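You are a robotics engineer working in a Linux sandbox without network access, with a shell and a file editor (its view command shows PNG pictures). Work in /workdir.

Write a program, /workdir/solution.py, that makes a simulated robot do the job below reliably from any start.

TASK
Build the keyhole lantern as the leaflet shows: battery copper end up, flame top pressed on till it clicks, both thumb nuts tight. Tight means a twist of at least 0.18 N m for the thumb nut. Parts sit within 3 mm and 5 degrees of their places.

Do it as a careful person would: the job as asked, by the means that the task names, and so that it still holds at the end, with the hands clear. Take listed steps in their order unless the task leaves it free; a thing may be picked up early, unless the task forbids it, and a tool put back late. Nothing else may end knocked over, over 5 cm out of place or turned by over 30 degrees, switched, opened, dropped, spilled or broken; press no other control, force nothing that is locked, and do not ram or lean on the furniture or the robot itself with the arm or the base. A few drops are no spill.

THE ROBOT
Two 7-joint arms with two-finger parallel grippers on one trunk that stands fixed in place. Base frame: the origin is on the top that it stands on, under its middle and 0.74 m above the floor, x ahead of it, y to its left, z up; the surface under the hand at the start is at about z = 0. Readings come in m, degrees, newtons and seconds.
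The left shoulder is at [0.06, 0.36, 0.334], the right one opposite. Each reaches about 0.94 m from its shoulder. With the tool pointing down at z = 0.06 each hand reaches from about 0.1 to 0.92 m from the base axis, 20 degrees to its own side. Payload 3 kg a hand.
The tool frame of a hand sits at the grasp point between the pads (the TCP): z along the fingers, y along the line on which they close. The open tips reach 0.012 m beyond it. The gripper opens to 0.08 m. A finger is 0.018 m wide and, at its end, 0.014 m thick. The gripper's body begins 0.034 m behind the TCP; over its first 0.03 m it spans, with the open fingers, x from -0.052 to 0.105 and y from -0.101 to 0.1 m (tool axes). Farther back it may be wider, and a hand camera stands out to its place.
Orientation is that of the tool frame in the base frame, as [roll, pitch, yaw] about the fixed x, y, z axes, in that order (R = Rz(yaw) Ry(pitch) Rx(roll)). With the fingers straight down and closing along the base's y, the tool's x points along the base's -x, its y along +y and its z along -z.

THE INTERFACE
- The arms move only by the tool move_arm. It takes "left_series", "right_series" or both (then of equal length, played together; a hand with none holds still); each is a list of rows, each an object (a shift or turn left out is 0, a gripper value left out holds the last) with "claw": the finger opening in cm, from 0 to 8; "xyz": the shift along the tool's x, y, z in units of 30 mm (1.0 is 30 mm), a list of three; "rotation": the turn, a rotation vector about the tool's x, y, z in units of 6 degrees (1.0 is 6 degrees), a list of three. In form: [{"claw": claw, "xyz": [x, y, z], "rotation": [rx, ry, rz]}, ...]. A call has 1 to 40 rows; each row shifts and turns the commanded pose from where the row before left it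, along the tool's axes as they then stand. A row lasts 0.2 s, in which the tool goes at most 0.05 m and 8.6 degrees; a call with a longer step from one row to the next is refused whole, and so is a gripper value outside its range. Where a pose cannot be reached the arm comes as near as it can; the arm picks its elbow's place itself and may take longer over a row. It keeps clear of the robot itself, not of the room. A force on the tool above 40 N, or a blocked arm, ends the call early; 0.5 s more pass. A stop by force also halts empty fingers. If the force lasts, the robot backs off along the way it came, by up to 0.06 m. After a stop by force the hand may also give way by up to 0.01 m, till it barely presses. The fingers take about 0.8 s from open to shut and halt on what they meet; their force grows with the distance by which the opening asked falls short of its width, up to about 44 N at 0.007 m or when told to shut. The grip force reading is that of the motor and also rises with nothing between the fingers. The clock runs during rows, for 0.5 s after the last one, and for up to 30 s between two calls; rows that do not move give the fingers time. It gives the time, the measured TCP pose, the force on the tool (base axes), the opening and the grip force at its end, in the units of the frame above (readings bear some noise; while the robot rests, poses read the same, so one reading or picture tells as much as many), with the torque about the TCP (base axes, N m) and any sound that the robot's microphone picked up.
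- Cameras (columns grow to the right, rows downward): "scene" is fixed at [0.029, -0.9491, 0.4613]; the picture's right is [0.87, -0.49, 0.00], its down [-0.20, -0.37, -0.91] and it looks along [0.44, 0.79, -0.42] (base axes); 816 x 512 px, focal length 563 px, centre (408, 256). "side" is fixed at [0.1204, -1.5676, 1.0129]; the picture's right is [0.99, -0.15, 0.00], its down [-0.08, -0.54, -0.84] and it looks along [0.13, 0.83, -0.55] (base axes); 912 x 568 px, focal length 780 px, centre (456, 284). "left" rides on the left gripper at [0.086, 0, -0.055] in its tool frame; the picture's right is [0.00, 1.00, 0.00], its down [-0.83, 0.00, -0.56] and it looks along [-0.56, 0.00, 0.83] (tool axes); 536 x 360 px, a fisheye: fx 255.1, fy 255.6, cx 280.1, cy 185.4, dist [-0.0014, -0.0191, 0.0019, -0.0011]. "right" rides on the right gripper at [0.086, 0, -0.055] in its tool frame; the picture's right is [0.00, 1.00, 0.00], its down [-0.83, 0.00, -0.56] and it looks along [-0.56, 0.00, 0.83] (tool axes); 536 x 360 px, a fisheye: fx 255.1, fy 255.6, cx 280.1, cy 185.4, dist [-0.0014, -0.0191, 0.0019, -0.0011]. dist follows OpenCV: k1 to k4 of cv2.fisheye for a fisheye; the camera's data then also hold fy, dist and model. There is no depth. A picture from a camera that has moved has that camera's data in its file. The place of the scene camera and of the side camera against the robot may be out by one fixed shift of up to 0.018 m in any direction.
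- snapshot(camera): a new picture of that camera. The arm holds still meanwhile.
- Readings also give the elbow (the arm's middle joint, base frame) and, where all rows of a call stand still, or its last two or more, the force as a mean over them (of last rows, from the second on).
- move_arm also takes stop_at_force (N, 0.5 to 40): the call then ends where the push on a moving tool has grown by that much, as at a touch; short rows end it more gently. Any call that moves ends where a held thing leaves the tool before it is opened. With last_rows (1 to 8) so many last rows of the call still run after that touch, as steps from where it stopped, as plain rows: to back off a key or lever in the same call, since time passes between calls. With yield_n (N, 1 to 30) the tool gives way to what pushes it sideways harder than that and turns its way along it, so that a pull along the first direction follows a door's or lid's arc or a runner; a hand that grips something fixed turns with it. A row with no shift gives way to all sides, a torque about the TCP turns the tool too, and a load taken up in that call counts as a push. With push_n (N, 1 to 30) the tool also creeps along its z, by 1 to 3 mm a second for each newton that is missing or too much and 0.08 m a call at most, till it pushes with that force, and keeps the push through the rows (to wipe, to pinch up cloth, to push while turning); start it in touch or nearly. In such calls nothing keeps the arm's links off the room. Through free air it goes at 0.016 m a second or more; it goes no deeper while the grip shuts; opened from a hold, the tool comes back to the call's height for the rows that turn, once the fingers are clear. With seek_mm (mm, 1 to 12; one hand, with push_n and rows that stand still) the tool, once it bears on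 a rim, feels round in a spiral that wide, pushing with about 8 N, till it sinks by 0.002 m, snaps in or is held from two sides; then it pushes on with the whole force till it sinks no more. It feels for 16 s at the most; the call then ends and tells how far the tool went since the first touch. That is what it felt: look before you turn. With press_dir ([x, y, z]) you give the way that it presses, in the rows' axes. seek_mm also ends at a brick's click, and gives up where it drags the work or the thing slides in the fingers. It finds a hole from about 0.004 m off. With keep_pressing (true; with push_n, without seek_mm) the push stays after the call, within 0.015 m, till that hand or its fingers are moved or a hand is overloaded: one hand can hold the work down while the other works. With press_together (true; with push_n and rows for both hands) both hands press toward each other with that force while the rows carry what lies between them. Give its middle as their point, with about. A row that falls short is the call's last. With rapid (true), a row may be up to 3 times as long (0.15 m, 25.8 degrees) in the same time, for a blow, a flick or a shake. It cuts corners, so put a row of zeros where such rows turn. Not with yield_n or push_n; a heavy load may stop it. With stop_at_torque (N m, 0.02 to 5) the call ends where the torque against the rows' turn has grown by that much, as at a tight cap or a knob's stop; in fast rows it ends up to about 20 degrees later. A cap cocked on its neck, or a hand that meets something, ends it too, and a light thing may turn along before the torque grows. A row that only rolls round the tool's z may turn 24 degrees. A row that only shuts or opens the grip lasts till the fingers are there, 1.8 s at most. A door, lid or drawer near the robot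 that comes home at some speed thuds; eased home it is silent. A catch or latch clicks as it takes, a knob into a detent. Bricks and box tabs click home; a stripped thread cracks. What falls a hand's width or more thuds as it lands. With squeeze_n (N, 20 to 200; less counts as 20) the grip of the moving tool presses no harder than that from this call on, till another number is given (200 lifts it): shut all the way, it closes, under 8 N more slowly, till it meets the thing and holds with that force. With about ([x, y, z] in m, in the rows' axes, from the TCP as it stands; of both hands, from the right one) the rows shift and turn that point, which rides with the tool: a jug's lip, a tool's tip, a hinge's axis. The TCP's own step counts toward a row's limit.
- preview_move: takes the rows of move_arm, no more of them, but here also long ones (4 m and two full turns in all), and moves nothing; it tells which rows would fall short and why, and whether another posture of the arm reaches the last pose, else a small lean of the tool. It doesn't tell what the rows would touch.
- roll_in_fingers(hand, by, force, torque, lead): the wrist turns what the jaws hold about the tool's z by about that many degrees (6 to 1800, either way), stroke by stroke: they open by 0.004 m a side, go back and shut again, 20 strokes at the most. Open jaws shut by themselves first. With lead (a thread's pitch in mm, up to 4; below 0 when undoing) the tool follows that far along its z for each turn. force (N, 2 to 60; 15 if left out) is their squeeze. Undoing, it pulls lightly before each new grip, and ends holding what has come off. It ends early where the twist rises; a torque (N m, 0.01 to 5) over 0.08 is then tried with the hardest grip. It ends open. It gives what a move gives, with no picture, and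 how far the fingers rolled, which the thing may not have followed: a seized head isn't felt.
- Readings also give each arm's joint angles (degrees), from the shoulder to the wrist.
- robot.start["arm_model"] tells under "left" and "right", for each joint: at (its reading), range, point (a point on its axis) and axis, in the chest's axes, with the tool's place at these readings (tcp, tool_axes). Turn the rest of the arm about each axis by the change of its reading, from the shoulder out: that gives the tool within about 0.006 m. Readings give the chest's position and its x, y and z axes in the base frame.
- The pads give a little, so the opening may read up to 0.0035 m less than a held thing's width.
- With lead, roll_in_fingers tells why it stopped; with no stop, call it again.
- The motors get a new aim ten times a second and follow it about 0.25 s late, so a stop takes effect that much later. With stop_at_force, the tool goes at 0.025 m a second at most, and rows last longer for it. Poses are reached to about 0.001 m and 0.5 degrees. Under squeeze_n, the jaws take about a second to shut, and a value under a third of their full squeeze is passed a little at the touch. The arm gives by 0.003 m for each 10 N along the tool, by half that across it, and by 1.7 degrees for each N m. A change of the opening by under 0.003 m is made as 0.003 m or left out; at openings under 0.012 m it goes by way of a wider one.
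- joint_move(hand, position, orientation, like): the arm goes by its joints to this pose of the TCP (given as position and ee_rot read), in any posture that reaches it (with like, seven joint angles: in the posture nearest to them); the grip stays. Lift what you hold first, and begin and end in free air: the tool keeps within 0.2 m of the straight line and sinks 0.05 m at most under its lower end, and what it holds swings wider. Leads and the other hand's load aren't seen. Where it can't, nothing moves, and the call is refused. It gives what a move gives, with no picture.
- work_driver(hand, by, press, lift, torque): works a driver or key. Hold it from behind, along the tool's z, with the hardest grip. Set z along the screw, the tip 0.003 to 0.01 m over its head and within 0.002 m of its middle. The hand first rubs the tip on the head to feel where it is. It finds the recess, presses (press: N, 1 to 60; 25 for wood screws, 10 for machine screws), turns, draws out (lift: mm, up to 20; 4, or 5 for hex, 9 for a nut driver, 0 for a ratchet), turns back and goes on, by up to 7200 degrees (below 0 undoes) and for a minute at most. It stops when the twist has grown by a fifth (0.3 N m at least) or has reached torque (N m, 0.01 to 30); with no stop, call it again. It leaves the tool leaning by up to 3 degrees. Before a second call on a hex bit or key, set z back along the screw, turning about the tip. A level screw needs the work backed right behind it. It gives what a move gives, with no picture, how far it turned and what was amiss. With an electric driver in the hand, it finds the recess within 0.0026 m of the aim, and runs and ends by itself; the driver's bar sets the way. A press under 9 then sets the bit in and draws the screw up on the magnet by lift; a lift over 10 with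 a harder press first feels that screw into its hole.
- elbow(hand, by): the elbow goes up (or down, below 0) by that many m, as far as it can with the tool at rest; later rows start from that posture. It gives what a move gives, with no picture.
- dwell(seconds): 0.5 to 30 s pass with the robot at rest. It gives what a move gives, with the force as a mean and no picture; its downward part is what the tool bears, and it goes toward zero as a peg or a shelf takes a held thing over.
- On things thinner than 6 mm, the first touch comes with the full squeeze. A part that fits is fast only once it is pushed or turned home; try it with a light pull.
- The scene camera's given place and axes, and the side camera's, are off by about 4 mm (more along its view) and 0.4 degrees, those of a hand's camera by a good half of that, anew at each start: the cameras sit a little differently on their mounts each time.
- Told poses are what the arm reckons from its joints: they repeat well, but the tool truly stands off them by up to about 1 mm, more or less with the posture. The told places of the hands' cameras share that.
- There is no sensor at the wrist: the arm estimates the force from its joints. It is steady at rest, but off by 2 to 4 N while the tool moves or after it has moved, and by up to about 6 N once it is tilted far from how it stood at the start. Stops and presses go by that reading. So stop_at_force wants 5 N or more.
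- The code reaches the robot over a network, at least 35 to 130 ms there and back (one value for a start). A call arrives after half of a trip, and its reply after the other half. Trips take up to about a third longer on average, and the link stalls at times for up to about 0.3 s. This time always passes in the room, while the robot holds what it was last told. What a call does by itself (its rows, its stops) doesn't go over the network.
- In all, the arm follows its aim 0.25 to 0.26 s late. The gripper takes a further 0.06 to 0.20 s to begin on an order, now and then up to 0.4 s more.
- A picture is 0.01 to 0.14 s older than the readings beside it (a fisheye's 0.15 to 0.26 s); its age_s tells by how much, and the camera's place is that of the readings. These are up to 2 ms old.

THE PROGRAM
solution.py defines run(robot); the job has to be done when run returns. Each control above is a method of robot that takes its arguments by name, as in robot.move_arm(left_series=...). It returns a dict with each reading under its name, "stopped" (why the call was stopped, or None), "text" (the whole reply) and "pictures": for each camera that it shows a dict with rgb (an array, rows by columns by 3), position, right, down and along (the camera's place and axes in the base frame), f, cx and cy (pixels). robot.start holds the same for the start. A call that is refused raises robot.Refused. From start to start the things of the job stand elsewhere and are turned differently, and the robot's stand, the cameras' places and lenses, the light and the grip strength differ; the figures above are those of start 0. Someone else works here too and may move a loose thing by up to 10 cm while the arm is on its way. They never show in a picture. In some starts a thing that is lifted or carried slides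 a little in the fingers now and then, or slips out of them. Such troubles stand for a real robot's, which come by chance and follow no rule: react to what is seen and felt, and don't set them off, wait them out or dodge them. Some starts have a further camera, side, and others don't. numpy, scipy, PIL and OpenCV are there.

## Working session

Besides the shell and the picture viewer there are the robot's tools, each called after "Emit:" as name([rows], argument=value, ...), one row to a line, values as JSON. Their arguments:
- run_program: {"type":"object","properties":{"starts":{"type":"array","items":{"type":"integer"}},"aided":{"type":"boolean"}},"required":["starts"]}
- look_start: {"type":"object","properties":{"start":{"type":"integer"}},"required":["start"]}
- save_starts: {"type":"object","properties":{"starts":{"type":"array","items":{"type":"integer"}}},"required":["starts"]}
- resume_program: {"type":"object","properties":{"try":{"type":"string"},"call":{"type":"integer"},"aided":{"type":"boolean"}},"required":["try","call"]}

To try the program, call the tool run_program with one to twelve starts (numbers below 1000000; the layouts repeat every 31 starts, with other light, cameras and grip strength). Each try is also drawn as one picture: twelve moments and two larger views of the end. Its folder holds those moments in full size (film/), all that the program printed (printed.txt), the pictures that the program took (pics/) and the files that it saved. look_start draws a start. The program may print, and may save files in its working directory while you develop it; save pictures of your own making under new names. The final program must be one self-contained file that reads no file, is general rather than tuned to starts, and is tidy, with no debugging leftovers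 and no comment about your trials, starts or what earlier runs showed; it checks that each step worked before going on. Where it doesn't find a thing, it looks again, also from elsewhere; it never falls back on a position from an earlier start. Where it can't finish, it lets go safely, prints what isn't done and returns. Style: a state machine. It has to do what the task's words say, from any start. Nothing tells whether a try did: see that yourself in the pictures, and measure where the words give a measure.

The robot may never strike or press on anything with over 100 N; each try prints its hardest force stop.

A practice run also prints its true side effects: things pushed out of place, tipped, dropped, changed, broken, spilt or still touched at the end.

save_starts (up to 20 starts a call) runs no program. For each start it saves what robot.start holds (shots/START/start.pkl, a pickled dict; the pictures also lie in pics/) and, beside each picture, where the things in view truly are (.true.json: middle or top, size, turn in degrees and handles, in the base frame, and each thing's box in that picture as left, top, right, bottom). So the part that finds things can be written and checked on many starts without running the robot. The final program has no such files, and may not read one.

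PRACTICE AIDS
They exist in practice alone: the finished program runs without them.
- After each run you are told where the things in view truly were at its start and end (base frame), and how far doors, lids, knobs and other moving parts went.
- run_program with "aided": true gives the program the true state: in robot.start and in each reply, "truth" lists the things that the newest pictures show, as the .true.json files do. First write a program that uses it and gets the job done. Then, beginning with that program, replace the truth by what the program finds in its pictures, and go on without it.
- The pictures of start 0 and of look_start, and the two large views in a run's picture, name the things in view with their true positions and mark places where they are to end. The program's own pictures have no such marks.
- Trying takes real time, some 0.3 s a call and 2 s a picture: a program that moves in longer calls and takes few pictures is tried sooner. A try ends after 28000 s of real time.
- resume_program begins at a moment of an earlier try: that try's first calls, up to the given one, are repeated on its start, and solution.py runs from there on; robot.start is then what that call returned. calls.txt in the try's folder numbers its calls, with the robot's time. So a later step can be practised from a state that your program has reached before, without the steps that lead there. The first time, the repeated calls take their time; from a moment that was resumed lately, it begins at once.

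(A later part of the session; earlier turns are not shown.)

```bash
cd /workdir && cat src/70_builder.py
```

```text
# ---------------------------------------------------------------- the job

LENS = shift(0.0856, 0.0, -0.0546)
LOOKOUTS = ((0.27, 0.50, 20, -30), (0.20, 0.52, 70, -25), (0.40, 0.28, -50, -30), (0.20, 0.14, -20, -30), (0.42, 0.04, -110, -30))
NO_LOAD = np.zeros((0, 3))
FEELERS = ((0, 0), (0, 0), (1.3, 0), (0, 1.3), (-1.3, 0), (0, -1.3))
PATIENCE = 8        # how many setbacks a step may have
PITCH = 1.0         # millimetres that a nut goes down in one turn
TIGHT = 0.18        # N m
NUT_SQUEEZE = 36    # N; the pads slip on the nut before its thread can come to harm
BRINK = 3 * MM      # how far above its fit a part gets its last look


class State(Enum):
    WITHDRAW = auto()
    SURVEY = auto()
    CHOOSE = auto()
    APPROACH = auto()
    GRASP = auto()
    CARRY = auto()
    ALIGN = auto()
    INSERT = auto()
    PRESS = auto()
    ENGAGE = auto()
    SCREW = auto()
    RELEASE = auto()
    TAMP = auto()
    CHECK = auto()
    RECOVER = auto()
    FINISH = auto()
    END = auto()


class Builder:
    """The state machine: each state is the method of its name, and returns the next state."""

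    def __init__(self, robot):
        self.link = Link(robot)
        self.arms = [Arm(self.link, side) for side in ('left', 'right')]
        self.world = World()
        self.planner = Planner(self.world, self.arms)
        self.steps = leaflet_steps()
        self.plan = None
        self.visit = None       # the way down that the working hand is on
        self.views = []
        self.offset = np.eye(4)     # how the hand stands against the lantern, compared with its readings
        self.setbacks = Counter()

    @property
    def step(self):
        return next((step for step in self.steps if step not in self.world.built), None)

    def run(self, state=State.WITHDRAW):
        while state is not State.END:
            dbg(state.name, self.plan.part.kind.name if self.plan else '')
            try:
                state = getattr(self, state.name.lower())()
            except Trouble as trouble:
                dbg('TROUBLE', trouble)
                print(f'{state.name.lower()}: {trouble}')
                self.setbacks[self.step] += 1
                state = State.RECOVER if self.setbacks[self.step] < PATIENCE + 4 else State.END
        undone = [step.name for step in self.steps if step not in self.world.built]
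        print('Not done: ' + ', '.join(undone) if undone else 'The lantern is built.')

    # ------------------------------------------------------------ moving about

    def room(self, arm):
        other = next(other for other in self.arms if other is not arm)
        return Room(self.world, arm, other, other.joints)

    def travel(self, arm, target, posture, load=NO_LOAD):
        legs = self.room(arm).route(arm.joints, posture, np.vstack([hand_shape(round(arm.opening, 2)).hull, load]))
        for leg in legs[:-1]:
            arm.swing(arm.chain.tools(leg)[0], leg)
        arm.swing(target, posture)

    def arrive(self, arm, visit, load=NO_LOAD):
        """Goes to the visit's gate, and tells whether the arm can go on from there."""
        try:
            self.travel(arm, visit.gate, visit.posture, load)
            if arm.can_play(visit.stages[1:]):
                self.visit = visit
                return True
        except Refusal as refusal:
            dbg('   refused', refusal)
        dbg('   barred')
        arm.barred.append(visit.tool)
        return False

    def leave(self):
        """Takes the working hand back up through the gate that it came by."""
        if self.visit:
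            arm, knee, gate = self.plan.arm, self.visit.knee, self.visit.gate
            arm.move(raised(arm.aim, max(knee[2, 3] - arm.aim[2, 3], 0)), raised(gate, max(CRUISE + 0.02 - gate[2, 3], 0)))
            self.visit = None

    def park(self, arms):
        for arm in arms:
            if distance(arm.tool, arm.berth) > 0.01:
                self.travel(arm, arm.berth, arm.berth_posture)

    # ------------------------------------------------------------ looking

    def withdraw(self):
        """Draws both hands up and away from the wall, which they may start close to."""
        for arm in self.arms:
            inward = (arm.chain.shoulder - arm.aim[:3, 3])[:2]
            back = unit(inward) * np.clip(np.linalg.norm(inward) - 0.36, 0.0, 0.3)
            arm.move(shift(*back / 3, 0.38 - arm.aim[2, 3]) @ arm.aim, shift(*back, 0.42 - arm.aim[2, 3]) @ arm.aim)
        return State.SURVEY

    def survey(self):
        views = []
        for arm in self.arms:
            self.park(other for other in self.arms if other is not arm)
            tools = np.array([shift(x, y * arm.outward, 0.41) @ hand_down(yaw * arm.outward, pitch) @ inverse(LENS)
                              for x, y, yaw, pitch in LOOKOUTS])
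            postures, reached = arm.chain.postures(tools)
            usable = reached & (self.room(arm).wide_gaps(postures, tools, hand_shape(OPEN).hull) > 0.03)
            dbg('lookouts', usable)
            own = []
            arm.grip(OPEN)
            for tool, posture in zip(tools[usable], postures[usable]):
                self.travel(arm, tool, posture)
                own.append(arm.look())
            if not self.world.base:
                arm.camera.align(own)
                arm.camera.balance(own)
            views += own
        self.world.take_stock(views)
        dbg('stock', [(thing.kind.name, show(thing.pose)) for thing in self.world.things[1:]])
        dbg('mounts', [tw(arm.camera.mount) for arm in self.arms])
        return State.CHOOSE

    # ------------------------------------------------------------ taking a part up

    def choose(self):
        if self.step is None:
            return State.FINISH
        self.plan = self.planner.next_plan(self.step) if self.world.base else None
        if self.plan is None:
            raise Trouble(f'no way found to bring the {self.step.name}')
        dbg('plan', self.plan.goal.name, self.plan.arm.side, show(self.plan.pick.tool), round(self.plan.cost, 1))
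        return State.APPROACH

    def approach(self):
        plan, arm, part = self.plan, self.plan.arm, self.plan.part
        part.pose = plan.pick.tool @ inverse(plan.reach)
        self.park(other for other in self.arms if other is not arm)
        if not self.arrive(arm, plan.pick):
            return State.CHOOSE
        arm.move(plan.pick.knee, raised(plan.pick.tool, 0.05), opening=open_for(part.kind, 6))
        self.views = [arm.look()]
        self.locate(part)
        return State.GRASP

    def locate(self, part):
        before = part.pose
        score = self.world.refit(part, self.views)
        dbg('   located', tw(inverse(before) @ part.pose), round(score, 2), truth_of(part))
        if score < 0.25:
            raise Trouble(f'the {part.kind.name} is not where it was')

    def grasp(self):
        plan, arm, part = self.plan, self.plan.arm, self.plan.part
        arm.move(raised(part.pose @ plan.reach, 0.045))
        for height in (8 * MM, 0.0):
            if arm.feel(raised(part.pose @ plan.reach, height)):
                arm.barred.append(plan.pick.tool)
                raise Trouble(f'the hand met something on its way to the {part.kind.name}')
            if height:
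                self.views.append(arm.look())
                self.locate(part)
        arm.grip(0)
        dbg('   width', arm.opening, arm.reading('finger_force'), arm.reading('ft_force'))
        if not self.holding():
            raise Trouble(f'the fingers did not close on the {part.kind.name}')
        miss = twist_between(np.eye(4), inverse(arm.tool) @ part.pose @ plan.reach)
        plan.grip = nudged(np.eye(4), miss * [1, 0, 1, 0, 1, 0]) @ plan.grip
        plan.origin = part.pose
        self.world.loose.remove(part)
        dbg('   gripped', np.round(miss * [1000, 1000, 1000, 57, 57, 57], 2), probe(self))
        self.leave()
        return State.CARRY

    # ------------------------------------------------------------ bringing it to its seat

    def carry(self):
        plan, arm = self.plan, self.plan.arm
        plan.place = placing(self.room(arm), plan.part.kind, plan.grip, plan.seat, plan.goal)
        dbg('   place', show(plan.place.tool), round(plan.place.cost, 1))
        if plan.place.cost > Planner.LIMIT:
            raise Trouble(f'no way to put the {plan.part.kind.name} down')
        if not self.arrive(arm, plan.place, transform(plan.grip, plan.part.kind.shape.hull)):
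            return State.CARRY
        self.offset = np.eye(4)
        return State.ALIGN

    def tool_at(self, height):
        """The tool pose that holds the part this high above its seat."""
        plan = self.plan
        seat = self.world.seat(plan.goal) if plan.goal in self.steps else plan.seat
        twin = min(plan.part.kind.twins(seat), key=lambda twin: angle_between(twin, plan.place.tool @ plan.grip))
        return inverse(self.offset) @ raised(twin, height) @ inverse(plan.grip)

    def holding(self):
        """Whether the fingers are shut on something as wide as the part."""
        arm = self.plan.arm
        return arm.reading('finger_force') > 8 and abs(arm.opening - (self.plan.part.kind.width - 1) * MM) < 2.5 * MM

    def sight(self):
        """Measures how the part lies in the fingers and where the hand stands against the lantern."""
        plan, arm, part, world = self.plan, self.plan.arm, self.plan.part, self.world
        view = arm.look()
        if not self.holding():
            raise Trouble(f'the {part.kind.name} has slipped out of the fingers')
        plan.grip = seen_grip(part.shape, plan.grip, view, world.things)
        part.pose = view.tool @ plan.grip
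        dbg('   sighted', truth_of(part))
        if plan.goal in self.steps:
            self.register(view, [*world.things, part], [world.built[guide] for guide in plan.goal.guides])

    def register(self, view, scene, loose):
        unknowns = [Unknown(view, 'drift', spread(1.0, 0.1)), *(resting(thing, spread((0.4, 0.4, 0.2), (0.2, 0.2, 0.5))) for thing in loose)]
        told = view.pose
        fit(self.world.lantern, [view], scene, unknowns, (4, 3, 2))
        self.offset = view.pose @ inverse(told)
        dbg('   drift', np.round((self.offset @ view.tool - view.tool)[:3, 3] * 1000, 2), tw(view.drift)[3:], [np.round(u.twist * [1000, 1000, 1000, 57, 57, 57], 1) for u in unknowns[1:]])

    def align(self):
        plan, arm, goal = self.plan, self.plan.arm, self.plan.goal
        depth = goal.depth * MM
        arm.move(plan.place.knee, self.tool_at(depth + goal.hover * MM) @ shift(-goal.aside * MM))
        self.sight()
        arm.move(self.tool_at(depth + goal.hover * MM))
        met = arm.feel(self.tool_at(depth + 3 * BRINK))
        if not met and not goal.aside:
            self.sight()
        if met or arm.feel(self.tool_at(depth + BRINK)):
            raise Trouble(f'the {plan.part.kind.name} met something above its seat')
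        return State.ENGAGE if goal.twist else State.INSERT

    def height_left(self):
        return self.plan.arm.tool[2, 3] - self.tool_at(0.0)[2, 3]

    def insert(self):
        plan, arm, goal = self.plan, self.plan.arm, self.plan.goal
        self.link.sounds = ''
        for attempt, (x, y) in enumerate(FEELERS):
            aside = shift(x * MM, y * MM)
            if attempt:
                arm.move(raised(arm.aim, (goal.depth + 12) * MM - self.height_left()))
                self.sight()
                arm.feel(aside @ self.tool_at(goal.depth * MM + BRINK))
            short = goal.short(self.tool_at(0.0))
            met = arm.feel(aside @ self.tool_at(short or -2 * MM), 8, 2 * MM if goal.depth < 30 else 4 * MM)
            dbg('   inserted', (x, y), met, round(self.height_left() * 1000, 1), round(short * 1000, 1), tw(inverse(self.tool_at(0.0)) @ arm.tool), probe(self))
            if self.height_left() < short + goal.slack * MM:
                return State.PRESS if goal.kind is FLAME and goal in self.steps else State.RELEASE
        raise Trouble(f'the {goal.name} does not go in')

    def press(self):
        arm = self.plan.arm
        for push in (24, 30, 30):
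            arm.play([arm.aim] * 10, push_n=push, press_dir=(arm.aim[:3, :3].T @ -UP).tolist())
            dbg('   pressed', push, round(self.height_left() * 1000, 1), arm.reading('ft_force'), self.link.sounds)
            arm.aim = arm.tool
            if 'snap' in self.link.sounds or 'click' in self.link.sounds:
                return State.RELEASE
        raise Trouble('the flame top does not click')

    def engage(self):
        """Sets the nut lightly on the tip of its rod."""
        plan, arm = self.plan, self.plan.arm
        arm.feel(self.tool_at((plan.goal.depth - 1.2) * MM), 12, 0.7 * MM)
        dbg('   engaged', tw(inverse(self.tool_at(0.0)) @ arm.tool), arm.reading('ft_force'), probe(self))
        arm.roll(-plan.goal.twist, 0)
        return State.SCREW

    def screw(self):
        """Turns the nut stroke by stroke, till it stands fast against the twist that the fingers can give."""
        plan, arm, goal = self.plan, self.plan.arm, self.plan.goal
        stroke, twists = 2 * goal.twist, []
        for left in np.arange(goal.depth, -goal.depth, -PITCH * stroke / 360):
            arm.roll(stroke, 0, squeeze_n=NUT_SQUEEZE)
            if not self.holding():
                raise Trouble(f'the {goal.name} has left its rod')
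            twists.append(arm.reading('ft_torque')[2])
            if left < 1 and np.mean(twists[-4:]) - np.median(twists[:16]) > TIGHT:
                dbg('   tight', np.round(twists, 2), probe(self))
                return State.RELEASE
            arm.roll(-stroke, open_for(NUT, 2.5), squeeze_n=200)
            target = self.tool_at(max((left - 1) * MM, goal.short(self.tool_at(0.0)))) @ turn('z', -goal.twist)
            if distance(arm.tool, target) > 0.8 * MM:
                arm.aim = arm.tool
                arm.move(target)
        dbg('   loose', np.round(twists, 2), probe(self))
        raise Trouble(f'the {goal.name} does not get tight')

    def release(self):
        plan, arm = self.plan, self.plan.arm
        plan.seat = self.offset @ self.tool_at(0.0) @ plan.grip
        arm.grip(open_for(plan.part.kind, 4), squeeze_n=200)
        arm.move(raised(arm.aim, 0.045))
        return State.CHECK

    def check(self):
        """Sees that the part sits in its seat. If it stands too high, it gets tamped."""
        plan, arm, world = self.plan, self.plan.arm, self.world
        view, kind = arm.look(), plan.part.kind
        if plan.goal in self.steps:
            self.register(view, [*world.things, Thing(kind.shape, plan.seat)], [])
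        part, score = world.best_of(kind, [plan.seat], [view], spread(1, (0.4, 0.4, 1)))
        if score < World.PLAIN:
            poses = [raised(where, up * MM) for up in (0, 4, 8, 12, 18, 24) for where in [plan.seat, *leanings(plan.seat)[::5]]]
            other, better = world.best_of(kind, poses, [view], LEANING)
            dbg('   else', round(score, 2), round(better, 2), other and tw(inverse(plan.seat) @ other.pose))
            if better > max(score + 0.15, World.SURE):
                part, score = other, better
        if score < 0.25:
            raise Trouble(f'the {kind.name} is not seen where it was put')
        dbg('   checked', tw(inverse(plan.seat) @ part.pose), round(score, 2), truth_of(part))
        plan.part.pose = part.pose
        aside, above = np.linalg.norm((part.pose - plan.seat)[:2, 3]), (part.pose - plan.seat)[2, 3]
        if plan.goal not in self.steps:
            world.loose.append(plan.part)
        elif aside < 2.5 * MM and above < 2.5 * MM:
            world.built[plan.goal] = plan.part
        elif aside < 2.5 * MM and not plan.tamped:
            return State.TAMP
        else:
            world.loose.append(plan.part)
            raise Trouble(f'the {plan.goal.name} does not sit in its place')
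        self.leave()
        return State.CHOOSE

    def tamp(self):
        """Pushes the part home with shut fingers, a little to the inside so as to keep off the rods."""
        plan, arm, part = self.plan, self.plan.arm, self.plan.part
        top = transform(inverse(self.offset) @ plan.seat, UP * part.shape.crown)
        inward = 0.1 * (self.world.base.pose[:3, 3] - top)[:2]
        tool = shift(*inward) @ shift(*top) @ hand_down(heading(-arm.aim[:3, 0])) @ shift(z=-12 * MM)
        lookout = arm.aim
        arm.move(raised(tool, 0.04))
        arm.grip(0)
        arm.feel(raised(tool, -6 * MM), 18, 2 * MM)
        dbg('   tamped', arm.opening, round((arm.tool - tool)[2, 3] * 1000, 1))
        arm.move(raised(tool, 0.04), lookout)
        arm.grip(open_for(part.kind, 4))
        plan.tamped = True
        return State.CHECK

    def recover(self):
        """Gets the hand clear. A part that it still holds goes back to where it came from."""
        plan = self.plan
        if plan and plan.origin is not None and self.holding():
            if plan.goal.name != 'old place':
                plan.seat = plan.origin
                plan.goal = Step('old place', plan.part.kind, None, 0 if plan.part.kind.stands else 16)
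                self.leave()
                return State.CARRY
            plan.arm.feel(raised(plan.arm.aim, -tip_height(plan.arm.aim)))
        if plan:
            plan.arm.grip(max(plan.arm.opening, open_for(plan.part.kind, 4)))
            self.leave()
        self.plan = None
        return State.SURVEY if self.setbacks[self.step] < PATIENCE else State.FINISH

    def finish(self):
        self.park(self.arms)
        return State.END


def run(robot):
    Builder(robot).run()
```

```bash
cd /workdir && cat src/25_kit.py src/40_arms.py
```

```text
@dataclass(frozen=True, eq=False)
class Kind:
    """A sort of thing, with the ways to hold it and the ways in which it may lie (millimetres)."""
    name: str
    shape: Shape
    symmetry: int = 1                   # like looks in one turn about its upright; 0 if round
    count: int = 1
    width: float = 0.0                  # between the pads
    holds: tuple = ()                   # grasp points, as (x, z)
    facings: tuple = (0,)               # headings of the hand on it, apart from its symmetry
    rolls: tuple = (0,)                 # sideways leans of the hand, which the part follows as the fingers close
    fallen: tuple = ()                  # turns that lay it down
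    stands: bool = True                 # whether it can be stood on the bench

    def twins(self, where):
        """The poses in which it looks and fits as in the given one."""
        return [where @ turn('z', yaw) for yaw in np.arange(0, 360, 360 / (self.symmetry or 24))]


ON_SIDE, ON_HEAD = turn('y', 90), turn('x', 180)
BENCH = Kind('bench', bench_shape())
BASE = Kind('base', base_shape(), symmetry=2)
RACK = Kind('rack', rack_shape(), symmetry=2)
TRAY = Kind('tray', tray_shape(), symmetry=2)
BLOCK = Kind('block', block_shape(), symmetry=4)
DISH = Kind('dish', dish_shape(), symmetry=0, width=59, holds=((0, 17.5),))
BODY = Kind('candle body', body_shape(), symmetry=0, width=36, holds=((0, 32), (0, 38)), fallen=(ON_SIDE,))
BATTERY = Kind('battery', battery_shape(), symmetry=0, width=14, holds=((0, 46), (0, 52), (0, 36)), fallen=(ON_SIDE,))
FLAME = Kind('flame top', flame_shape(), symmetry=0, width=36, holds=((0, 16),), fallen=(ON_SIDE,))
TUBE = Kind('amber tube', tube_shape(), symmetry=0, width=51, holds=((0, 84), (0, 92)), fallen=(ON_SIDE,))
POST = Kind('post', post_shape(), count=4, width=24, holds=((0, 130), (0, 141)), facings=(0, 90, 180, 270), stands=False,
            fallen=tuple(ON_SIDE @ turn('z', yaw) for yaw in (0, 90, 180, 270)))
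PANEL = Kind('panel', panel_shape(), symmetry=2, count=4, width=8, holds=((0, 112), (-19, 112), (19, 112)), stands=False)
ROOF = Kind('roof', roof_shape(), symmetry=2, width=44, holds=((0, 26.5),), facings=(90,))
HANDLE = Kind('handle', handle_shape(), symmetry=2, width=22, holds=((0, 48), (0, 53)), rolls=(0, -7, 7, -14, 14))
NUT = Kind('thumb nut', nut_shape(), symmetry=0, count=2, width=26, holds=((0, 15),), fallen=(ON_SIDE,))

LOOSE_KINDS = (ROOF, TRAY, HANDLE, TUBE, POST, PANEL, DISH, BLOCK, BODY, FLAME, NUT, BATTERY)
RACK_SLOTS = ([(POST, shift(x * MM, y * MM, 12 * MM)) for x in (-24, -84) for y in (-40, 40)]
              + [(PANEL, shift(55 * MM, y * MM, 8 * MM)) for y in (-63, -21, 21, 63)])


@dataclass(frozen=True, eq=False)
class Step:
    """One line of the leaflet: a part and its seat on the base (millimetres)."""
    name: str
    kind: Kind
    place: tuple
    depth: float                # how far it slides, from where it has to fit down to its seat
    yaw: float = 0.0
    guides: tuple = ()          # the steps whose parts take it
    hover: float = 22.0         # the height over that fit from which it is lined up
    aside: float = 0.0          # how far back it is held for a look at the seat that it would hide
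    floor: float = 0.0          # how low the fingertips may go; the part slides the rest of the way
    slack: float = 2.0          # how far above its seat it may stop and yet be in
    twist: float = 0.0          # how far the hand can turn to either side to screw it down

    @property
    def seat(self):
        return shift(*np.multiply(self.place, MM)) @ turn('z', self.yaw)

    def short(self, tool):
        """How far the hand has to stay above the pose that would seat the part."""
        return max(self.floor * MM - tip_height(tool), 0.0)


def leaflet_steps():
    dish = Step('dish', DISH, (0, 0, 18), 4)
    body = Step('candle body', BODY, (0, 0, 22), 6, guides=(dish,))
    battery = Step('battery', BATTERY, (0, 0, 26), 38, guides=(body,), floor=66, slack=12)
    flame = Step('flame top', FLAME, (0, 0, 64), 13, guides=(body,), slack=6)
    tube = Step('amber tube', TUBE, (0, 0, 28), 5, guides=(dish,), hover=85)
    corners = [(-1, -1), (1, -1), (1, 1), (-1, 1)]
    posts = [Step(f'post {n + 1}', POST, (i * SOCKET, j * SOCKET, DECK - 14), 14, 90 * n, slack=6)
             for n, (i, j) in enumerate(corners)]
    panels = [Step(f'panel {n + 1}', PANEL, (*np.add(first.place, second.place)[:2] / 2, DECK), 130, 90 * n,
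                   guides=(first, second), hover=18, floor=137 if n % 2 else 129, slack=15)
              for n, (first, second) in enumerate(zip(posts, posts[1:] + posts[:1]))]
    roof = Step('roof', ROOF, (0, 0, 152), ROD_TOP - 152, aside=75, slack=6)
    handle = Step('handle', HANDLE, (0, 0, 164), ROD_TOP - 164)
    nuts = [Step(f'thumb nut {n + 1}', NUT, (side * ROD_X, 0, 172), ROD_TOP - 172, floor=178, twist=50)
            for n, side in enumerate(SIDES)]
    return [dish, body, battery, flame, tube, *posts, *panels, roof, handle, *nuts]


# ---------------------------------------------------------------- the arms

class Trouble(Exception):
    """A step did not work out; the message says how."""


class Refusal(Trouble):
    """The robot would not make a move, and has not stirred."""


class Chain:
    """The kinematics of one arm, for many postures at once (joint angles in degrees)."""

    def __init__(self, model, chest):
        self.rest = np.array(model['at'], float)
        self.limits = np.array(model['range'], float)
        self.points = transform(chest, model['point'])
        self.axes = unit(np.array(model['axis'], float)) @ chest[:3, :3].T
        self.tool = chest @ pose(model['tcp'], Rotation.from_matrix(np.array(model['tool_axes']).T).as_matrix())
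        self.screws = np.zeros((7, 1, 4, 4))
        self.screws[:, 0, :3, :3] = np.cross(np.eye(3), self.axes[:, None])
        self.screws[:, 0, :3, 3] = np.cross(self.points, self.axes)
        self.shoulder = self.points[0]
        shoulder, _, upper, elbow, _, wrist, _ = self.points
        fore = self.axes[4] * np.sign(self.axes[4] @ (wrist - elbow))
        inward = -np.sign(shoulder[1]) * self.axes[5]
        knuckle = self.tool[:3, 3] - 0.207 * self.tool[:3, 2]
        balls = ([(1, shoulder + s * self.axes[1], 0.06) for s in (-0.065, 0, 0.065)]
                 + [(2, shoulder + s * (upper - shoulder), 0.06) for s in (0.25, 0.5, 0.75, 0.95)]
                 + [(3, elbow + s * self.axes[3], 0.06) for s in (-0.055, 0.055)]
                 + [(5, wrist - back * fore + out * inward, radius) for back, out, radius in (
                     (0.36, 0, 0.06), (0.3, 0, 0.06), (0.24, 0.01, 0.06), (0.18, 0.05, 0.05), (0.12, 0.075, 0.042),
                     (0.06, 0.085, 0.042), (0, 0.08, 0.055), (0, 0.04, 0.055))]
                 + [(6, wrist, 0.054), (6, (wrist + knuckle) / 2, 0.052), (6, knuckle, 0.05)]
                 + [(7, transform(self.tool, place), 0.055) for place in (
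                     (0, 0, -0.01), (0, -0.065, -0.09), (0, 0.065, -0.09), (0.07, 0, -0.075))])
        self.ball_links, self.ball_centres, self.ball_radii = (np.array(column) for column in zip(*balls))

    def links(self, joints):
        """How each link has moved from the rest posture; the first is the fixed foot."""
        angles = np.radians(np.atleast_2d(joints) - self.rest).T[..., None, None]
        steps = np.eye(4) + np.sin(angles) * self.screws + (1 - np.cos(angles)) * (self.screws @ self.screws)
        return np.stack(list(itertools.accumulate(steps, np.matmul, initial=0 * steps[0] + np.eye(4))), axis=1)

    def tools(self, joints):
        return self.links(joints)[:, 7] @ self.tool

    def balls(self, joints):
        links = self.links(joints)[:, self.ball_links]
        return np.einsum('nbij,bj->nbi', links[..., :3, :3], self.ball_centres) + links[..., :3, 3]

    def slack(self, joints):
        """Degrees left to the nearest joint limit; the elbow's count threefold, as it works close to its end."""
        room = np.minimum(joints - self.limits[:, 0], self.limits[:, 1] - joints)
        return (room * [1, 1, 1, 3, 1, 1, 1]).min(axis=-1)

    def solve(self, targets, seeds, rounds=18, settle=0.0):
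        """Postures near the seeds that reach the targets, and whether each does; settle eases the wrist and elbow."""
        joints = np.array(np.broadcast_to(seeds, (len(targets), 7)), float)
        low, high = self.limits.T
        for left in reversed(range(rounds)):
            links = self.links(joints)
            tools = links[:, 7] @ self.tool
            miss = np.hstack([(targets[:, :3, 3] - tools[:, :3, 3]) * 4, Rotation.from_matrix(
                targets[:, :3, :3] @ tools[:, :3, :3].transpose(0, 2, 1)).as_rotvec()])
            axes = (links[:, :7, :3, :3] @ self.axes[..., None])[..., 0]
            points = (links[:, :7, :3, :3] @ self.points[..., None])[..., 0] + links[:, :7, :3, 3]
            jacobian = np.concatenate([np.cross(axes, tools[:, None, :3, 3] - points) * 4, axes], axis=2)
            wish = np.radians(np.maximum(low + 12 - joints, 0) - np.maximum(joints - high + 12, 0)) * 0.6
            wish -= settle * np.radians(joints) * [0, 0, 1, 0, 1, 0, 0]
            wish *= left > 2
            rest = miss - np.einsum('nk,nki->ni', wish, jacobian)
            gram = jacobian.transpose(0, 2, 1) @ jacobian + 0.002 * np.eye(6)
            step = wish + (jacobian @ np.linalg.solve(gram, rest[..., None]))[..., 0]
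            step /= np.maximum(1, np.abs(step).max(axis=1, keepdims=True) / 0.4)
            joints = np.clip(joints + np.degrees(step), low, high)
        return joints, np.linalg.norm(miss, axis=1) < 0.006

    def postures(self, targets):
        """The easiest posture for each target, elbow up and facing it, and whether it reaches."""
        seeds = np.tile([0.0, 0.0, 0.0, 125.0, 0.0, 55.0, 0.0], (len(targets), 1))
        wrists = targets[:, :3, 3] - 0.2 * targets[:, :3, 2] - self.shoulder
        seeds[:, 0] = np.degrees(np.arctan2(wrists[:, 1], wrists[:, 0])) * np.sign(self.axes[0, 2])
        links = self.links(seeds)[:, 7]
        left = targets[:, :3, :3] @ (links @ self.tool)[:, :3, :3].transpose(0, 2, 1)
        quaternions = Rotation.from_matrix(left).as_quat()
        roll = 2 * np.arctan2((quaternions[:, :3] * (links[:, :3, :3] @ self.axes[6])).sum(axis=1), quaternions[:, 3])
        middle = self.limits[6].mean()
        seeds[:, 6] = np.clip(middle + wrap(np.degrees(roll) - middle), *self.limits[6])
        return self.solve(targets, seeds, settle=0.3)


def glide(start, end, step=0.03, swing=7.0):
    """Poses on the straight way from start to end, no farther apart than the step and the swing."""
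    spin = rotation_vector(inverse(start) @ end)
    count = int(np.ceil(max(distance(start, end) / step, np.degrees(np.linalg.norm(spin)) / swing, 1)))
    return [shift(*share * (end - start)[:3, 3]) @ nudged(start, np.concatenate([np.zeros(3), share * spin]))
            for share in np.arange(1, count + 1) / count]


class Link:
    """The line to the robot, and its latest readings."""

    def __init__(self, robot):
        self.robot = robot
        self.readings = robot.start
        self.sounds = ''

    def call(self, control, **arguments):
        try:
            reply = getattr(self.robot, control)(**arguments)
        except self.robot.Refused as refusal:
            raise Refusal(f'{control} was refused: {refusal}') from None
        self.readings = {**self.readings, **reply}
        self.sounds += str(reply.get('heard') or '')
        return reply


class Arm:
    """One arm with its hand and camera. Its aim is the pose last commanded, which the rows build on."""

    def __init__(self, link, side):
        self.link, self.side = link, side
        start = link.readings
        chest = pose(start['chest position'], np.array(start['chest axes'], float).T)
        self.chain = Chain(start['arm_model'][side], chest)
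        self.camera = Camera()
        self.aim = self.tool
        self.outward = np.sign(self.chain.shoulder[1])
        self.berth = shift(0.15, 0.78 * self.outward, 0.38) @ hand_down(30 * self.outward)
        self.berth_posture = self.chain.postures(self.berth[None])[0][0]
        self.barred = []
        self.lens_places = []

    def is_barred(self, tool):
        """Whether the pose is much like one that the arm has failed to get to."""
        return any(distance(tool, other) < 0.02 and angle_between(tool, other) < 14 for other in self.barred)

    def reading(self, name):
        return np.array(self.link.readings[f'{self.side}_{name}'], float)

    @property
    def tool(self):
        return pose(self.reading('position'), Rotation.from_euler('xyz', self.reading('ee_rot'), degrees=True).as_matrix())

    @property
    def joints(self):
        return self.reading('joint angles')

    @property
    def opening(self):
        return float(self.reading('width'))

    def rows(self, poses):
        twists = [twist_between(before, after) for before, after in zip([self.aim, *poses], poses)]
        return [{'xyz': (twist[:3] / 0.03).tolist(), 'rotation': (np.degrees(twist[3:]) / 6).tolist()} for twist in twists]

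    def play(self, poses, opening=None, **options):
        """Runs through the poses and returns the last reply; a stop ends the run."""
        for first in range(0, len(poses), 40):
            batch = poses[first:first + 40]
            rows = self.rows(batch)
            if opening is not None:
                rows[0]['claw'] = opening * 100
            reply = self.link.call('move_arm', **{f'{self.side}_series': rows}, **options)
            self.aim = batch[-1]
            if reply['stopped'] or distance(self.aim, self.tool) > 4 * MM or angle_between(self.aim, self.tool) > 2:
                self.aim = self.tool
                break
        return reply

    def way(self, targets):
        return [between for pair in zip([self.aim, *targets], targets) for between in glide(*pair)]

    def move(self, *targets, **options):
        """Goes straight from pose to pose, and must not be stopped."""
        if stopped := self.play(self.way(targets), **options)['stopped']:
            raise Trouble(stopped)

    def feel(self, target, force=10, pace=5 * MM):
        """Feels its way straight to the target, and tells whether it met something."""
        reply = self.play(glide(self.aim, target, pace), stop_at_force=force)
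        if 'leant' in reply['text']:
            self.barred.append(target)
            raise Trouble(f'the {self.side} arm touched something')
        return bool(reply['stopped'])

    def can_play(self, targets):
        """Whether the robot says that it can go straight from pose to pose."""
        poses = self.way(targets)
        sparse = poses[::-1][::int(np.ceil(len(poses) / 40))][::-1]
        return 'fall short' not in self.link.call('preview_move', **{f'{self.side}_series': self.rows(sparse)})['text']

    def swing(self, target, like):
        """Goes to the pose by the joints, in the posture nearest to the given one."""
        reply = self.link.call('joint_move', hand=self.side, position=target[:3, 3].tolist(), like=like.tolist(),
                               orientation=Rotation.from_matrix(target[:3, :3]).as_euler('xyz', degrees=True).tolist())
        self.aim = target if distance(target, self.tool) < 4 * MM else self.tool
        if reply['stopped']:
            raise Trouble(reply['stopped'])

    def grip(self, opening, **options):
        return self.play([self.aim], opening, **options)

    def roll(self, degrees, opening, **options):
        """Sets the fingers, and then turns the hand about them."""
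        angles = np.linspace(0, degrees, 2 + int(abs(degrees) / 21))
        if stopped := self.play([self.aim @ turn('z', angle) for angle in angles], opening, **options)['stopped']:
            raise Trouble(stopped)

    def look(self):
        self.link.call('dwell', seconds=0.5)
        picture = self.link.call('snapshot', camera=self.side)['pictures'][self.side]
        self.lens_places.append(inverse(self.tool) @ told_pose(picture))
        return View(picture, self.camera, told_pose(picture) @ inverse(mean_pose(self.lens_places)), self.opening)
```

```bash
cd /workdir && cat src/38_world.py src/60_planning.py
```

```text
# ---------------------------------------------------------------- what stands where

RESTING = spread((5, 5, 0.3), (0.05, 0.05, 3))
LEANING = spread((2, 2, 1), (1.5, 1.5, 2))
LEAFLET = Shape(box((-2, 60), 425, (0, 306)))


def resting(thing, freedom=RESTING):
    """The thing's pose as an unknown that is free along the bench's axes, however the thing lies."""
    return Unknown(thing, 'pose', freedom, pose(rotation=thing.pose[:3, :3].T))


def leanings(where):
    return [where @ turn(axis, angle) for axis in 'xy' for angle in (-6, -4, -2, 2, 4, 6)]


def merit(thing, views, scene):
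    """How well the views bear the thing out: from about 0.4 up it is there, under 0.3 it is not."""
    return edge_support(thing, views, scene) * min(1.0, colour_support(thing, views, scene) / 0.65)


class World:
    """What the robot believes to stand on the bench."""

    SURE, PLAIN = 0.4, 0.55

    def __init__(self):
        self.stand = Thing(stand_shape(), np.eye(4))
        self.bench = self.base = None
        self.loose = []
        self.built = {}

    @property
    def lantern(self):
        return [self.base, *self.built.values()] if self.base else []

    @property
    def things(self):
        return [self.stand, *self.lantern, *self.loose]

    @property
    def walls(self):
        """The wall and the leaflet; until they are seen, the nearest that they could be."""
        poses = [self.bench.pose] if self.bench else [turn('z', yaw) @ shift(0.48) for yaw in (-16, 16)]
        return [Thing(shape, where @ tilt) for where in poses
                for shape, tilt in ((BENCH.shape, np.eye(4)), (LEAFLET, turn('y', 29)))]

    def missing(self, kind):
        return kind.count - sum(thing.kind is kind for thing in self.things)

    def on_bench(self, where, margin=0.0):
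        x, y, _ = transform(inverse(self.bench.pose), where[:3, 3])
        return -0.62 + margin < x < 0.19 - margin and abs(y) < 0.64 - margin

    def is_free(self, thing):
        """Whether it takes up no room that is known to be taken."""
        cores = transform(thing.pose, thing.shape.core)
        return all(np.mean(other.gap(cores) < (-4 * MM if other is self.base else 0)) < 0.25 for other in self.things[1:])

    def candidates(self, kind, stances, overhead):
        """The likeliest places on the bench for a thing of the kind, in any of the stances."""
        for stance in stances:
            points = transform(stance, kind.shape.skin)
            model = Thing(kind.shape, shift(*-points[:, :2].mean(axis=0), -points[:, 2].min()) @ stance)
            period = 360 if lean(stance) > 1 else 360 / kind.symmetry if kind.symmetry else 1
            yaws = np.arange(0, period, min(12.0, 0.5 / np.ptp(points[:, :2], axis=0).max()))
            yield from overhead.places(model, yaws, 4, lambda where: self.on_bench(where) and self.is_free(replace(model, pose=where)))

    def best_of(self, kind, poses, views, freedom=RESTING):
        """The thing that the views bear out best, fitted from each of the poses, and its merit."""
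        found = []
        for where in poses:
            thing = Thing(kind.shape, where, kind)
            fit([thing], views, self.things, [resting(thing, freedom)], (4, 3, 2))
            if self.is_free(thing):
                found.append((thing, merit(thing, views, self.things)))
        return max(found, key=lambda pair: pair[1], default=(None, 0.0))

    def refit(self, thing, views):
        """Fits a loose thing where it was seen before, upright or else leaning, and gives its merit."""
        self.loose.remove(thing)
        before = thing.pose
        fit([thing], views, self.things, [resting(thing, spread((3, 3, 0.7), (0.05, 0.05, 2)))], (8, 4, 2))
        score = merit(thing, views, self.things)
        if score < self.PLAIN:
            leaning, better = self.best_of(thing.kind, leanings(before), views, LEANING)
            dbg('   leaning', round(score, 2), round(better, 2), leaning and show(leaning.pose))
            if better > max(score + 0.15, self.SURE):
                thing.pose, score = leaning.pose, better
        self.loose.append(thing)
        return score

    def search(self, kind, overhead):
        """Looks for one more thing of the kind: in the rack, standing on the bench, or else fallen."""
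        slots = [rack.pose @ slot for rack in self.loose if rack.kind is RACK for owner, slot in RACK_SLOTS if owner is kind]
        slots = [where for slot in slots if self.is_free(Thing(kind.shape, slot)) for where in (slot, *leanings(slot))]
        for poses in (slots, *(self.candidates(kind, stances, overhead) for stances in ([np.eye(4)] * kind.stands, kind.fallen))):
            thing, score = self.best_of(kind, poses, overhead.views)
            dbg('search', kind.name, round(score, 2), thing and show(thing.pose))
            if score > self.SURE:
                return thing
        return None

    def find_fixtures(self, overhead):
        """Finds the bench by its leaflet, and the base on it; they also show how the cameras are mounted."""
        views = overhead.views
        poses = overhead.places(Thing(BENCH.shape, np.eye(4)), np.arange(-30, 30, 0.75), 3, lambda where: where[0, 3] > 0.3)
        benches = [Thing(BENCH.shape, where, BENCH) for where in poses]
        for bench in benches:
            fit([bench], views, [], [resting(bench)], (8, 4, 2))
        self.bench = max(benches, key=lambda bench: edge_support(bench, views, []), default=None)
        if self.bench:
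            self.base, _ = self.best_of(BASE, self.candidates(BASE, [np.eye(4)], overhead), views)
        if self.base:
            self.adjust(views)
            dbg('fixtures', show(self.bench.pose), edge_support(self.bench, views, []), show(self.base.pose), merit(self.base, views, []))
        if not self.base or min(edge_support(self.bench, views, []), merit(self.base, views, [])) < 0.3:
            self.bench = self.base = None

    def find_rack(self, overhead):
        """Finds the rack along with the posts and panels in it, which hide much of it."""
        def stocked(where):
            rack = Thing(RACK.shape, where, RACK)
            parts = [Thing(kind.shape, where @ slot, kind) for kind, slot in RACK_SLOTS if self.missing(kind)]
            fit([rack], views, self.things + parts, [resting(rack)], (4, 3, 2))
            for part in parts:
                part.pose = rack.pose @ inverse(where) @ part.pose
            scores = [merit(thing, views, self.things + [rack, *parts]) for thing in (rack, *parts)]
            dbg('rack', show(rack.pose), np.round(scores, 2))
            return sorted(zip(scores, (rack, *parts)), key=lambda pair: -pair[0])

        views = overhead.views
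        poses = [twin for where in itertools.islice(self.candidates(RACK, [np.eye(4)], overhead), 2) for twin in RACK.twins(where)]
        for score, thing in max(map(stocked, poses), key=lambda pairs: sum(score for score, _ in pairs), default=[]):
            if score > 0.25 and self.missing(thing.kind):
                self.loose.append(thing)

    def adjust(self, views):
        """Fits the things and the cameras' mounts to all the views at once."""
        things = [self.bench, *self.things[1:]]
        free = [self.bench, *self.loose] if self.built else things
        unknowns = [Unknown(camera, 'mount', MOUNTING) for camera in {view.camera for view in views}]
        unknowns += [resting(thing, spread((3, 3, 0.1), (0.03, 0.03, 2))) for thing in free]
        fit(things, views, self.things, unknowns, (3, 2, 2), fingers=True)

    def take_stock(self, views):
        """Keeps the things that the views bear out, and looks for the others."""
        overhead = Overhead(views)
        if not self.base:
            self.find_fixtures(overhead)
        if not self.base:
            return
        merits = {thing: self.refit(thing, views) for thing in list(self.loose)}
        dbg('merits', [(thing.kind.name, round(score, 2)) for thing, score in merits.items()])
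        self.loose = [thing for thing in self.loose if merits[thing] > self.PLAIN]
        if self.missing(RACK):
            self.find_rack(overhead)
        for kind in LOOSE_KINDS:
            while self.missing(kind) and (thing := self.search(kind, overhead)):
                self.loose.append(thing)
        for thing, score in merits.items():
            if score > 0.25 and self.missing(thing.kind) and self.is_free(thing):
                self.loose.append(thing)
        self.adjust(views)

    def seat(self, step):
        """Where the step's part belongs, following the parts that take it as they truly stand."""
        seat = self.base.pose @ step.seat
        if not step.guides:
            return seat
        points = np.array([[transform(where, [0, 0, (step.place[2] + step.depth - guide.place[2]) * MM])
                            for where in (self.base.pose @ guide.seat, self.built[guide].pose)] for guide in step.guides])
        meant, found = points[:, 0], points[:, 1]
        skew = wrap(heading(found[-1] - found[0]) - heading(meant[-1] - meant[0]))
        return shift(*(found - meant).mean(axis=0)[:2]) @ seat @ turn('z', skew)


# ---------------------------------------------------------------- ways for the arms

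CRUISE = 0.24       # how high the lowest point of hand and load travels
STEEPEST = 61.0     # how far the fingers may lean from the upright
SHY = 22.0          # how many millimetres the arms keep from the robot of their own accord
TRUNK = (Thing(Shape(drum(22 + 2 * SHY, (60, 1000))), shift(0.015) @ turn('y', -13)),
         Thing(Shape(*(drum(132 + 2 * SHY, (0, 300), x=60, y=side * 360) for side in SIDES)), np.eye(4)))


def crowding(gap, comfort):
    """A cost that is 1 at the comfortable gap and grows fast below it."""
    return (comfort / np.maximum(gap, 1e-5)) ** 2


@dataclass
class Visit:
    """A way down to a tool pose: from a gate high up, along the fingers to a knee, and from there straight down."""
    gate: np.ndarray
    knee: np.ndarray
    tool: np.ndarray
    twist: float = 0.0      # how far the hand turns to either side when it is there
    posture: np.ndarray = None
    cost: float = np.inf

    @classmethod
    def to(cls, tool, load, straight, twist=0.0):
        knee = raised(tool, straight)
        rise = max(CRUISE - transform(knee, np.vstack([load, [0, 0, 0.012]]))[:, 2].min(), 0.0)
        return cls(shift(*-tool[:2, 2] * min(rise, 0.15), rise) @ knee, knee, tool, twist)

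    @property
    def stages(self):
        return [self.gate, self.knee, self.tool, *(self.tool @ turn('z', side * self.twist) for side in SIDES if self.twist)]


class Room:
    """What one arm has to keep clear of, with the other in a given posture."""

    def __init__(self, world, arm, other, other_posture):
        self.arm, self.chain = arm, arm.chain
        self.fixtures = [world.stand, *TRUNK, *world.walls]
        self.cloud = np.vstack([-UP, *(thing.points() for thing in world.things[1:])])
        self.tree = cKDTree(self.cloud)
        self.other_balls = other.chain.balls(other_posture)[0], other.chain.ball_radii + SHY * MM

    def wide_gaps(self, joints, tools, points):
        """For each posture, the room that the arm and the tool's points have from the fixtures and the robot."""
        links, balls, radii = self.chain.ball_links, self.chain.balls(joints), self.chain.ball_radii
        moving, trunk = (links >= 3) & (links < 7), links <= 2
        centres = np.concatenate([balls[:, moving], points @ tools[:, :3, :3].transpose(0, 2, 1) + tools[:, None, :3, 3]], axis=1)
        sizes = np.concatenate([radii[moving], np.zeros(len(points))])
        outer = np.concatenate([links[moving] == 6, np.ones(len(points), bool)])
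        gaps = np.min([fixture.gap(centres.reshape(-1, 3)) for fixture in self.fixtures], axis=0).reshape(len(tools), -1)
        others, other_radii = self.other_balls
        gaps = np.minimum(gaps, (np.linalg.norm(centres[:, :, None] - others, axis=-1) - other_radii).min(axis=-1))
        own = np.linalg.norm(centres[:, outer, None] - balls[:, None, trunk], axis=-1) - radii[trunk]
        gaps[:, outer] = np.minimum(gaps[:, outer], own.min(axis=-1))
        arm = np.minimum(self.tree.query(balls[:, moving], distance_upper_bound=0.2)[0], balls[:, moving, 2]) - radii[moving]
        return np.minimum((gaps - sizes).min(axis=1), arm.min(axis=1))

    def hand_cost(self, tool, opening):
        """How crowded the fingers and the rest of the hand are by the things on the bench."""
        hand = hand_shape(opening)
        points = transform(inverse(tool), self.cloud[self.cloud[:, 2] > tool[2, 3] - 0.04])
        points = points[hand.bounds.gap(points) < 0.02]
        gaps = np.array([solid.gap(points).min(initial=0.05) for solid in hand.solids])
        height = transform(tool, hand.hull[hand.hull[:, 2] < -0.03])[:, 2].min()
        return crowding(gaps[:FINGER_SOLIDS].min(), 3 * MM) + crowding(min(gaps[FINGER_SOLIDS:].min(), height), 5 * MM)

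    def best_visit(self, visits, opening, load, limit=np.inf):
        """The least crowded of the visits, with its posture and cost filled in."""
        hull = hand_shape(opening).hull
        joints, reached = self.chain.postures(np.array([visit.gate for visit in visits]))
        gates, costs = joints, np.zeros(len(visits))
        for tools in np.array([visit.stages for visit in visits]).swapaxes(0, 1):
            joints, there = self.chain.solve(tools, joints, rounds=7)
            reached &= there
            costs = np.maximum(costs, crowding(self.wide_gaps(joints, tools, hull), 20 * MM) + crowding(self.chain.slack(joints), 10.0))
        reached &= [not self.arm.is_barred(visit.tool) for visit in visits]
        best = replace(visits[0], cost=np.inf)
        for index in np.argsort(costs):
            if reached[index] and costs[index] < min(best.cost, limit):
                visit = visits[index]
                cost = costs[index] + self.hand_cost(visit.tool, opening)
                if cost < min(best.cost, limit) and lean(visit.tool) < 175:
                    cost = max(cost, *(costs[index] + self.hand_cost(raised(visit.tool, up), opening) for up in (0.02, 0.04, 0.06)))
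                    swept = np.vstack([transform(tool, np.vstack([load, hull])) for tool in glide(visit.knee, visit.gate, 0.02)])
                    cost += crowding(self.tree.query(swept, distance_upper_bound=0.1)[0].min(), 10 * MM)
                if cost < min(best.cost, limit):
                    best = replace(visit, posture=gates[index], cost=cost)
        return best

    def route_cost(self, postures, points):
        joints = np.vstack([np.linspace(before, after, 2 + int(np.abs(after - before).max() / 4))
                            for before, after in zip(postures, postures[1:])])
        tools = self.chain.tools(joints)
        swept = np.vstack([transform(tool, points) for tool in tools])
        low = min(self.tree.query(swept, distance_upper_bound=0.1)[0].min(), swept[:, 2].min() - 0.1)
        effort = np.abs(np.diff(postures, axis=0)).max(axis=1).sum() / 200 + 0.3 * len(postures)
        return effort + crowding(low, 30 * MM) + crowding(self.wide_gaps(joints, tools, points).min(), 30 * MM)

    def legs(self, start, end):
        """The joints' way from start to end, cut up till the tool keeps near a straight line on each leg."""
        places = self.chain.tools(np.linspace(start, end, 9))[:, :3, 3]
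        bulge = np.linalg.norm(places - np.linspace(places[0], places[-1], 9), axis=1).max()
        if bulge < 0.09 and places[:, 2].min() > min(places[0, 2], places[-1, 2]) - 0.025:
            return [end]
        return self.legs(start, (start + end) / 2) + self.legs((start + end) / 2, end)

    def route(self, start, end, points):
        """The postures by which the arm gets from start to end through free air."""
        ends = np.array([start, end])
        lifted, _ = self.chain.solve(raised(self.chain.tools(ends), 0.12), ends)
        hubs = [shift(x, y * self.arm.outward, 0.48) @ hand_down(0) for x, y in ((0.34, 0.1), (0.33, 0.4))]
        hubs, _ = self.chain.postures(np.array(hubs))
        hubs[:, 6] = ends[:, 6].mean()
        options = [[start, *via, end] for via in ([], lifted[:1], lifted[1:], lifted, hubs[:1], hubs[1:])]
        options += [[start, lifted[0], hub, lifted[1], end] for hub in hubs]
        costs = []
        for option in options:
            costs.append(self.route_cost(np.array(option), points))
            if costs[-1] < 3:
                break
        dbg('   route', np.round(costs, 1))
        if min(costs) > 100:
            raise Trouble('no free way for the arm')
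        postures = options[np.argmin(costs)]
        return [leg for pair in zip(postures, postures[1:]) for leg in self.legs(*pair)]


# ---------------------------------------------------------------- how to take a part to its place

@dataclass
class Plan:
    arm: Arm
    part: Thing
    reach: np.ndarray   # the tool's pose in the part's frame, before the fingers close
    grip: np.ndarray    # the part's pose in the tool's frame, once they have closed
    pick: Visit
    goal: Step          # its step, or a stop on the bench on the way there
    seat: np.ndarray
    cost: float
    place: Visit = None
    origin: np.ndarray = None   # where the part was taken up
    tamped: bool = False


def open_for(kind, margin):
    return min(OPEN, (kind.width + 2 * margin) * MM)


def grasps(part):
    """For each way to hold the part, upright ones first: its cost, its roll, and the tool poses with their grips."""
    kind, twins = part.kind, part.kind.twins(part.pose)
    slants = sorted(itertools.product(range(-135, 136, 15), kind.rolls), key=lambda slant: np.hypot(slant[0], 4 * slant[1]))
    for (pitch, roll), (rank, (x, z)), facing in itertools.product(slants, enumerate(kind.holds), kind.facings):
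        hold, options = shift(x * MM, 0, z * MM) @ hand_down(facing, pitch), []
        for twin in twins:
            tool = twin @ hold
            if abs(tool[2, 1]) < 0.12 and lean(tool) > 180 - STEEPEST:
                tool = raised(tool, max(tool[2, 3] - 12 * MM, 1.5 * MM) - tip_height(tool))
                options.append((tool @ turn('x', roll), inverse(tool) @ twin))
        if options:
            yield (pitch / 20) ** 2 + (roll / 5) ** 2 + rank, turn('x', roll), options


def placing(room, kind, grip, seat, goal, limit=np.inf):
    """The best visit for bringing a part in the given grip to its seat."""
    load = transform(grip, kind.shape.hull)
    tools = [twin @ inverse(grip) for twin in kind.twins(seat)]
    short = goal.short(tools[0])
    if goal.twist:
        tools = [tool for tool in tools if lean(tool) > 172 and abs(tool[:3, 1] @ seat[:3, 1]) > 0.99]
    straight = (goal.depth + goal.hover) * MM + 0.02 - short
    steepest = 32 if goal.depth and kind.stands else STEEPEST
    visits = [Visit.to(raised(tool, short), load, straight, goal.twist) for tool in tools if lean(tool) > 180 - steepest]
    return room.best_visit(visits, open_for(kind, 4), load, limit) if visits else Visit(None, None, None)


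def cheapest_plan(rooms, part, goal, seat, limit):
    """The best plan under the limit for taking the part to the seat; with no goal, only for taking it up."""
    best = None
    for (awkward, roll, options), room in itertools.product(grasps(part), rooms):
        if awkward > limit or np.linalg.norm(part.pose[:3, 3] - room.chain.shoulder) > 0.92:
            continue
        tool, grip = options[0]
        load = transform(grip, part.kind.shape.hull)
        visits = [Visit.to(option, load, max(0.06, tool[2, 3] + 0.03)) for option, _ in options]
        pick = room.best_visit(visits, open_for(part.kind, 6), load, limit - awkward)
        cost = awkward + pick.cost
        grip = next(grip for tool, grip in options if tool is pick.tool)
        if goal and cost < limit:
            cost += placing(room, part.kind, grip, seat, goal, limit - cost).cost
        if cost < limit:
            best, limit = Plan(room.arm, part, inverse(grip) @ roll, grip, pick, goal, seat, cost), cost
    return best


class Planner:
    """Chooses the next part to move, the arm for it and the grasp."""

    LIMIT = 60.0        # no plan may cost more
    DETOUR = 8.0        # the cost of standing a part on a clear spot on its way

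    def __init__(self, world, arms):
        self.world, self.arms = world, arms

    def rooms(self, world):
        return [Room(world, arm, other, other.berth_posture) for arm, other in (self.arms, self.arms[::-1])]

    def clear_spots(self, part):
        """The few places on the bench, in easy reach, with most room around them."""
        others = np.vstack([thing.points() for thing in [*self.world.things, self.world.walls[1]] if thing is not part])
        spots = np.array(list(itertools.product(np.arange(0.18, 0.6, 0.02), np.arange(-0.58, 0.59, 0.02))))
        reach = np.min([np.linalg.norm(spots - arm.chain.shoulder[:2], axis=1) for arm in self.arms], axis=0)
        spots = spots[(reach > 0.32) & [self.world.on_bench(shift(*spot), 0.1) for spot in spots]]
        room = cKDTree(others[:, :2]).query(spots)[0] - np.linalg.norm(part.shape.bounds.half[:2])
        room = np.minimum(room, 0.11) - 0.03 * np.linalg.norm(spots - part.pose[:2, 3], axis=1)
        chosen = []
        for spot in spots[np.argsort(-room)][:np.count_nonzero(room > 0)]:
            if len(chosen) < 3 and all(np.linalg.norm(spot - other) > 0.06 for other in chosen):
                chosen.append(spot)
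        return [shift(*spot) for spot in chosen]

    def detour(self, rooms, part, limit):
        """The best plan for standing the part on a clear spot."""
        best = None
        for spot in self.clear_spots(part) if part.kind.stands and limit > 0 else []:
            if plan := cheapest_plan(rooms, part, Step('clear spot', part.kind, None, 0), spot, limit):
                best, limit = plan, plan.cost - 1.5
        return best

    def rescue(self, rooms, step):
        """A plan for moving out a part that the step would shut in, if there is one."""
        ahead = copy(self.world)
        ahead.built = {**self.world.built, step: Thing(step.kind.shape, self.world.seat(step))}
        later = self.rooms(ahead)
        for part in self.world.loose:
            if part.kind.holds and part.kind is not step.kind and distance(part.pose, ahead.base.pose) < 0.25:
                if cheapest_plan(later, part, None, None, 3.0):
                    continue
                now = cheapest_plan(rooms, part, None, None, self.LIMIT)
                if now and not cheapest_plan(later, part, None, None, now.cost + 3) and (plan := self.detour(rooms, part, now.cost + 10)):
                    return plan
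        return None

    def next_plan(self, step):
        rooms = self.rooms(self.world)
        if plan := self.rescue(rooms, step):
            return plan
        best, limit = None, self.LIMIT
        parts = [thing for thing in self.world.loose if thing.kind is step.kind]
        for part in parts:
            if plan := cheapest_plan(rooms, part, step, self.world.seat(step), limit):
                best, limit = plan, plan.cost - 0.5
        for part in parts:
            if plan := self.detour(rooms, part, limit - self.DETOUR):
                best, limit = plan, plan.cost + self.DETOUR
        return best
```

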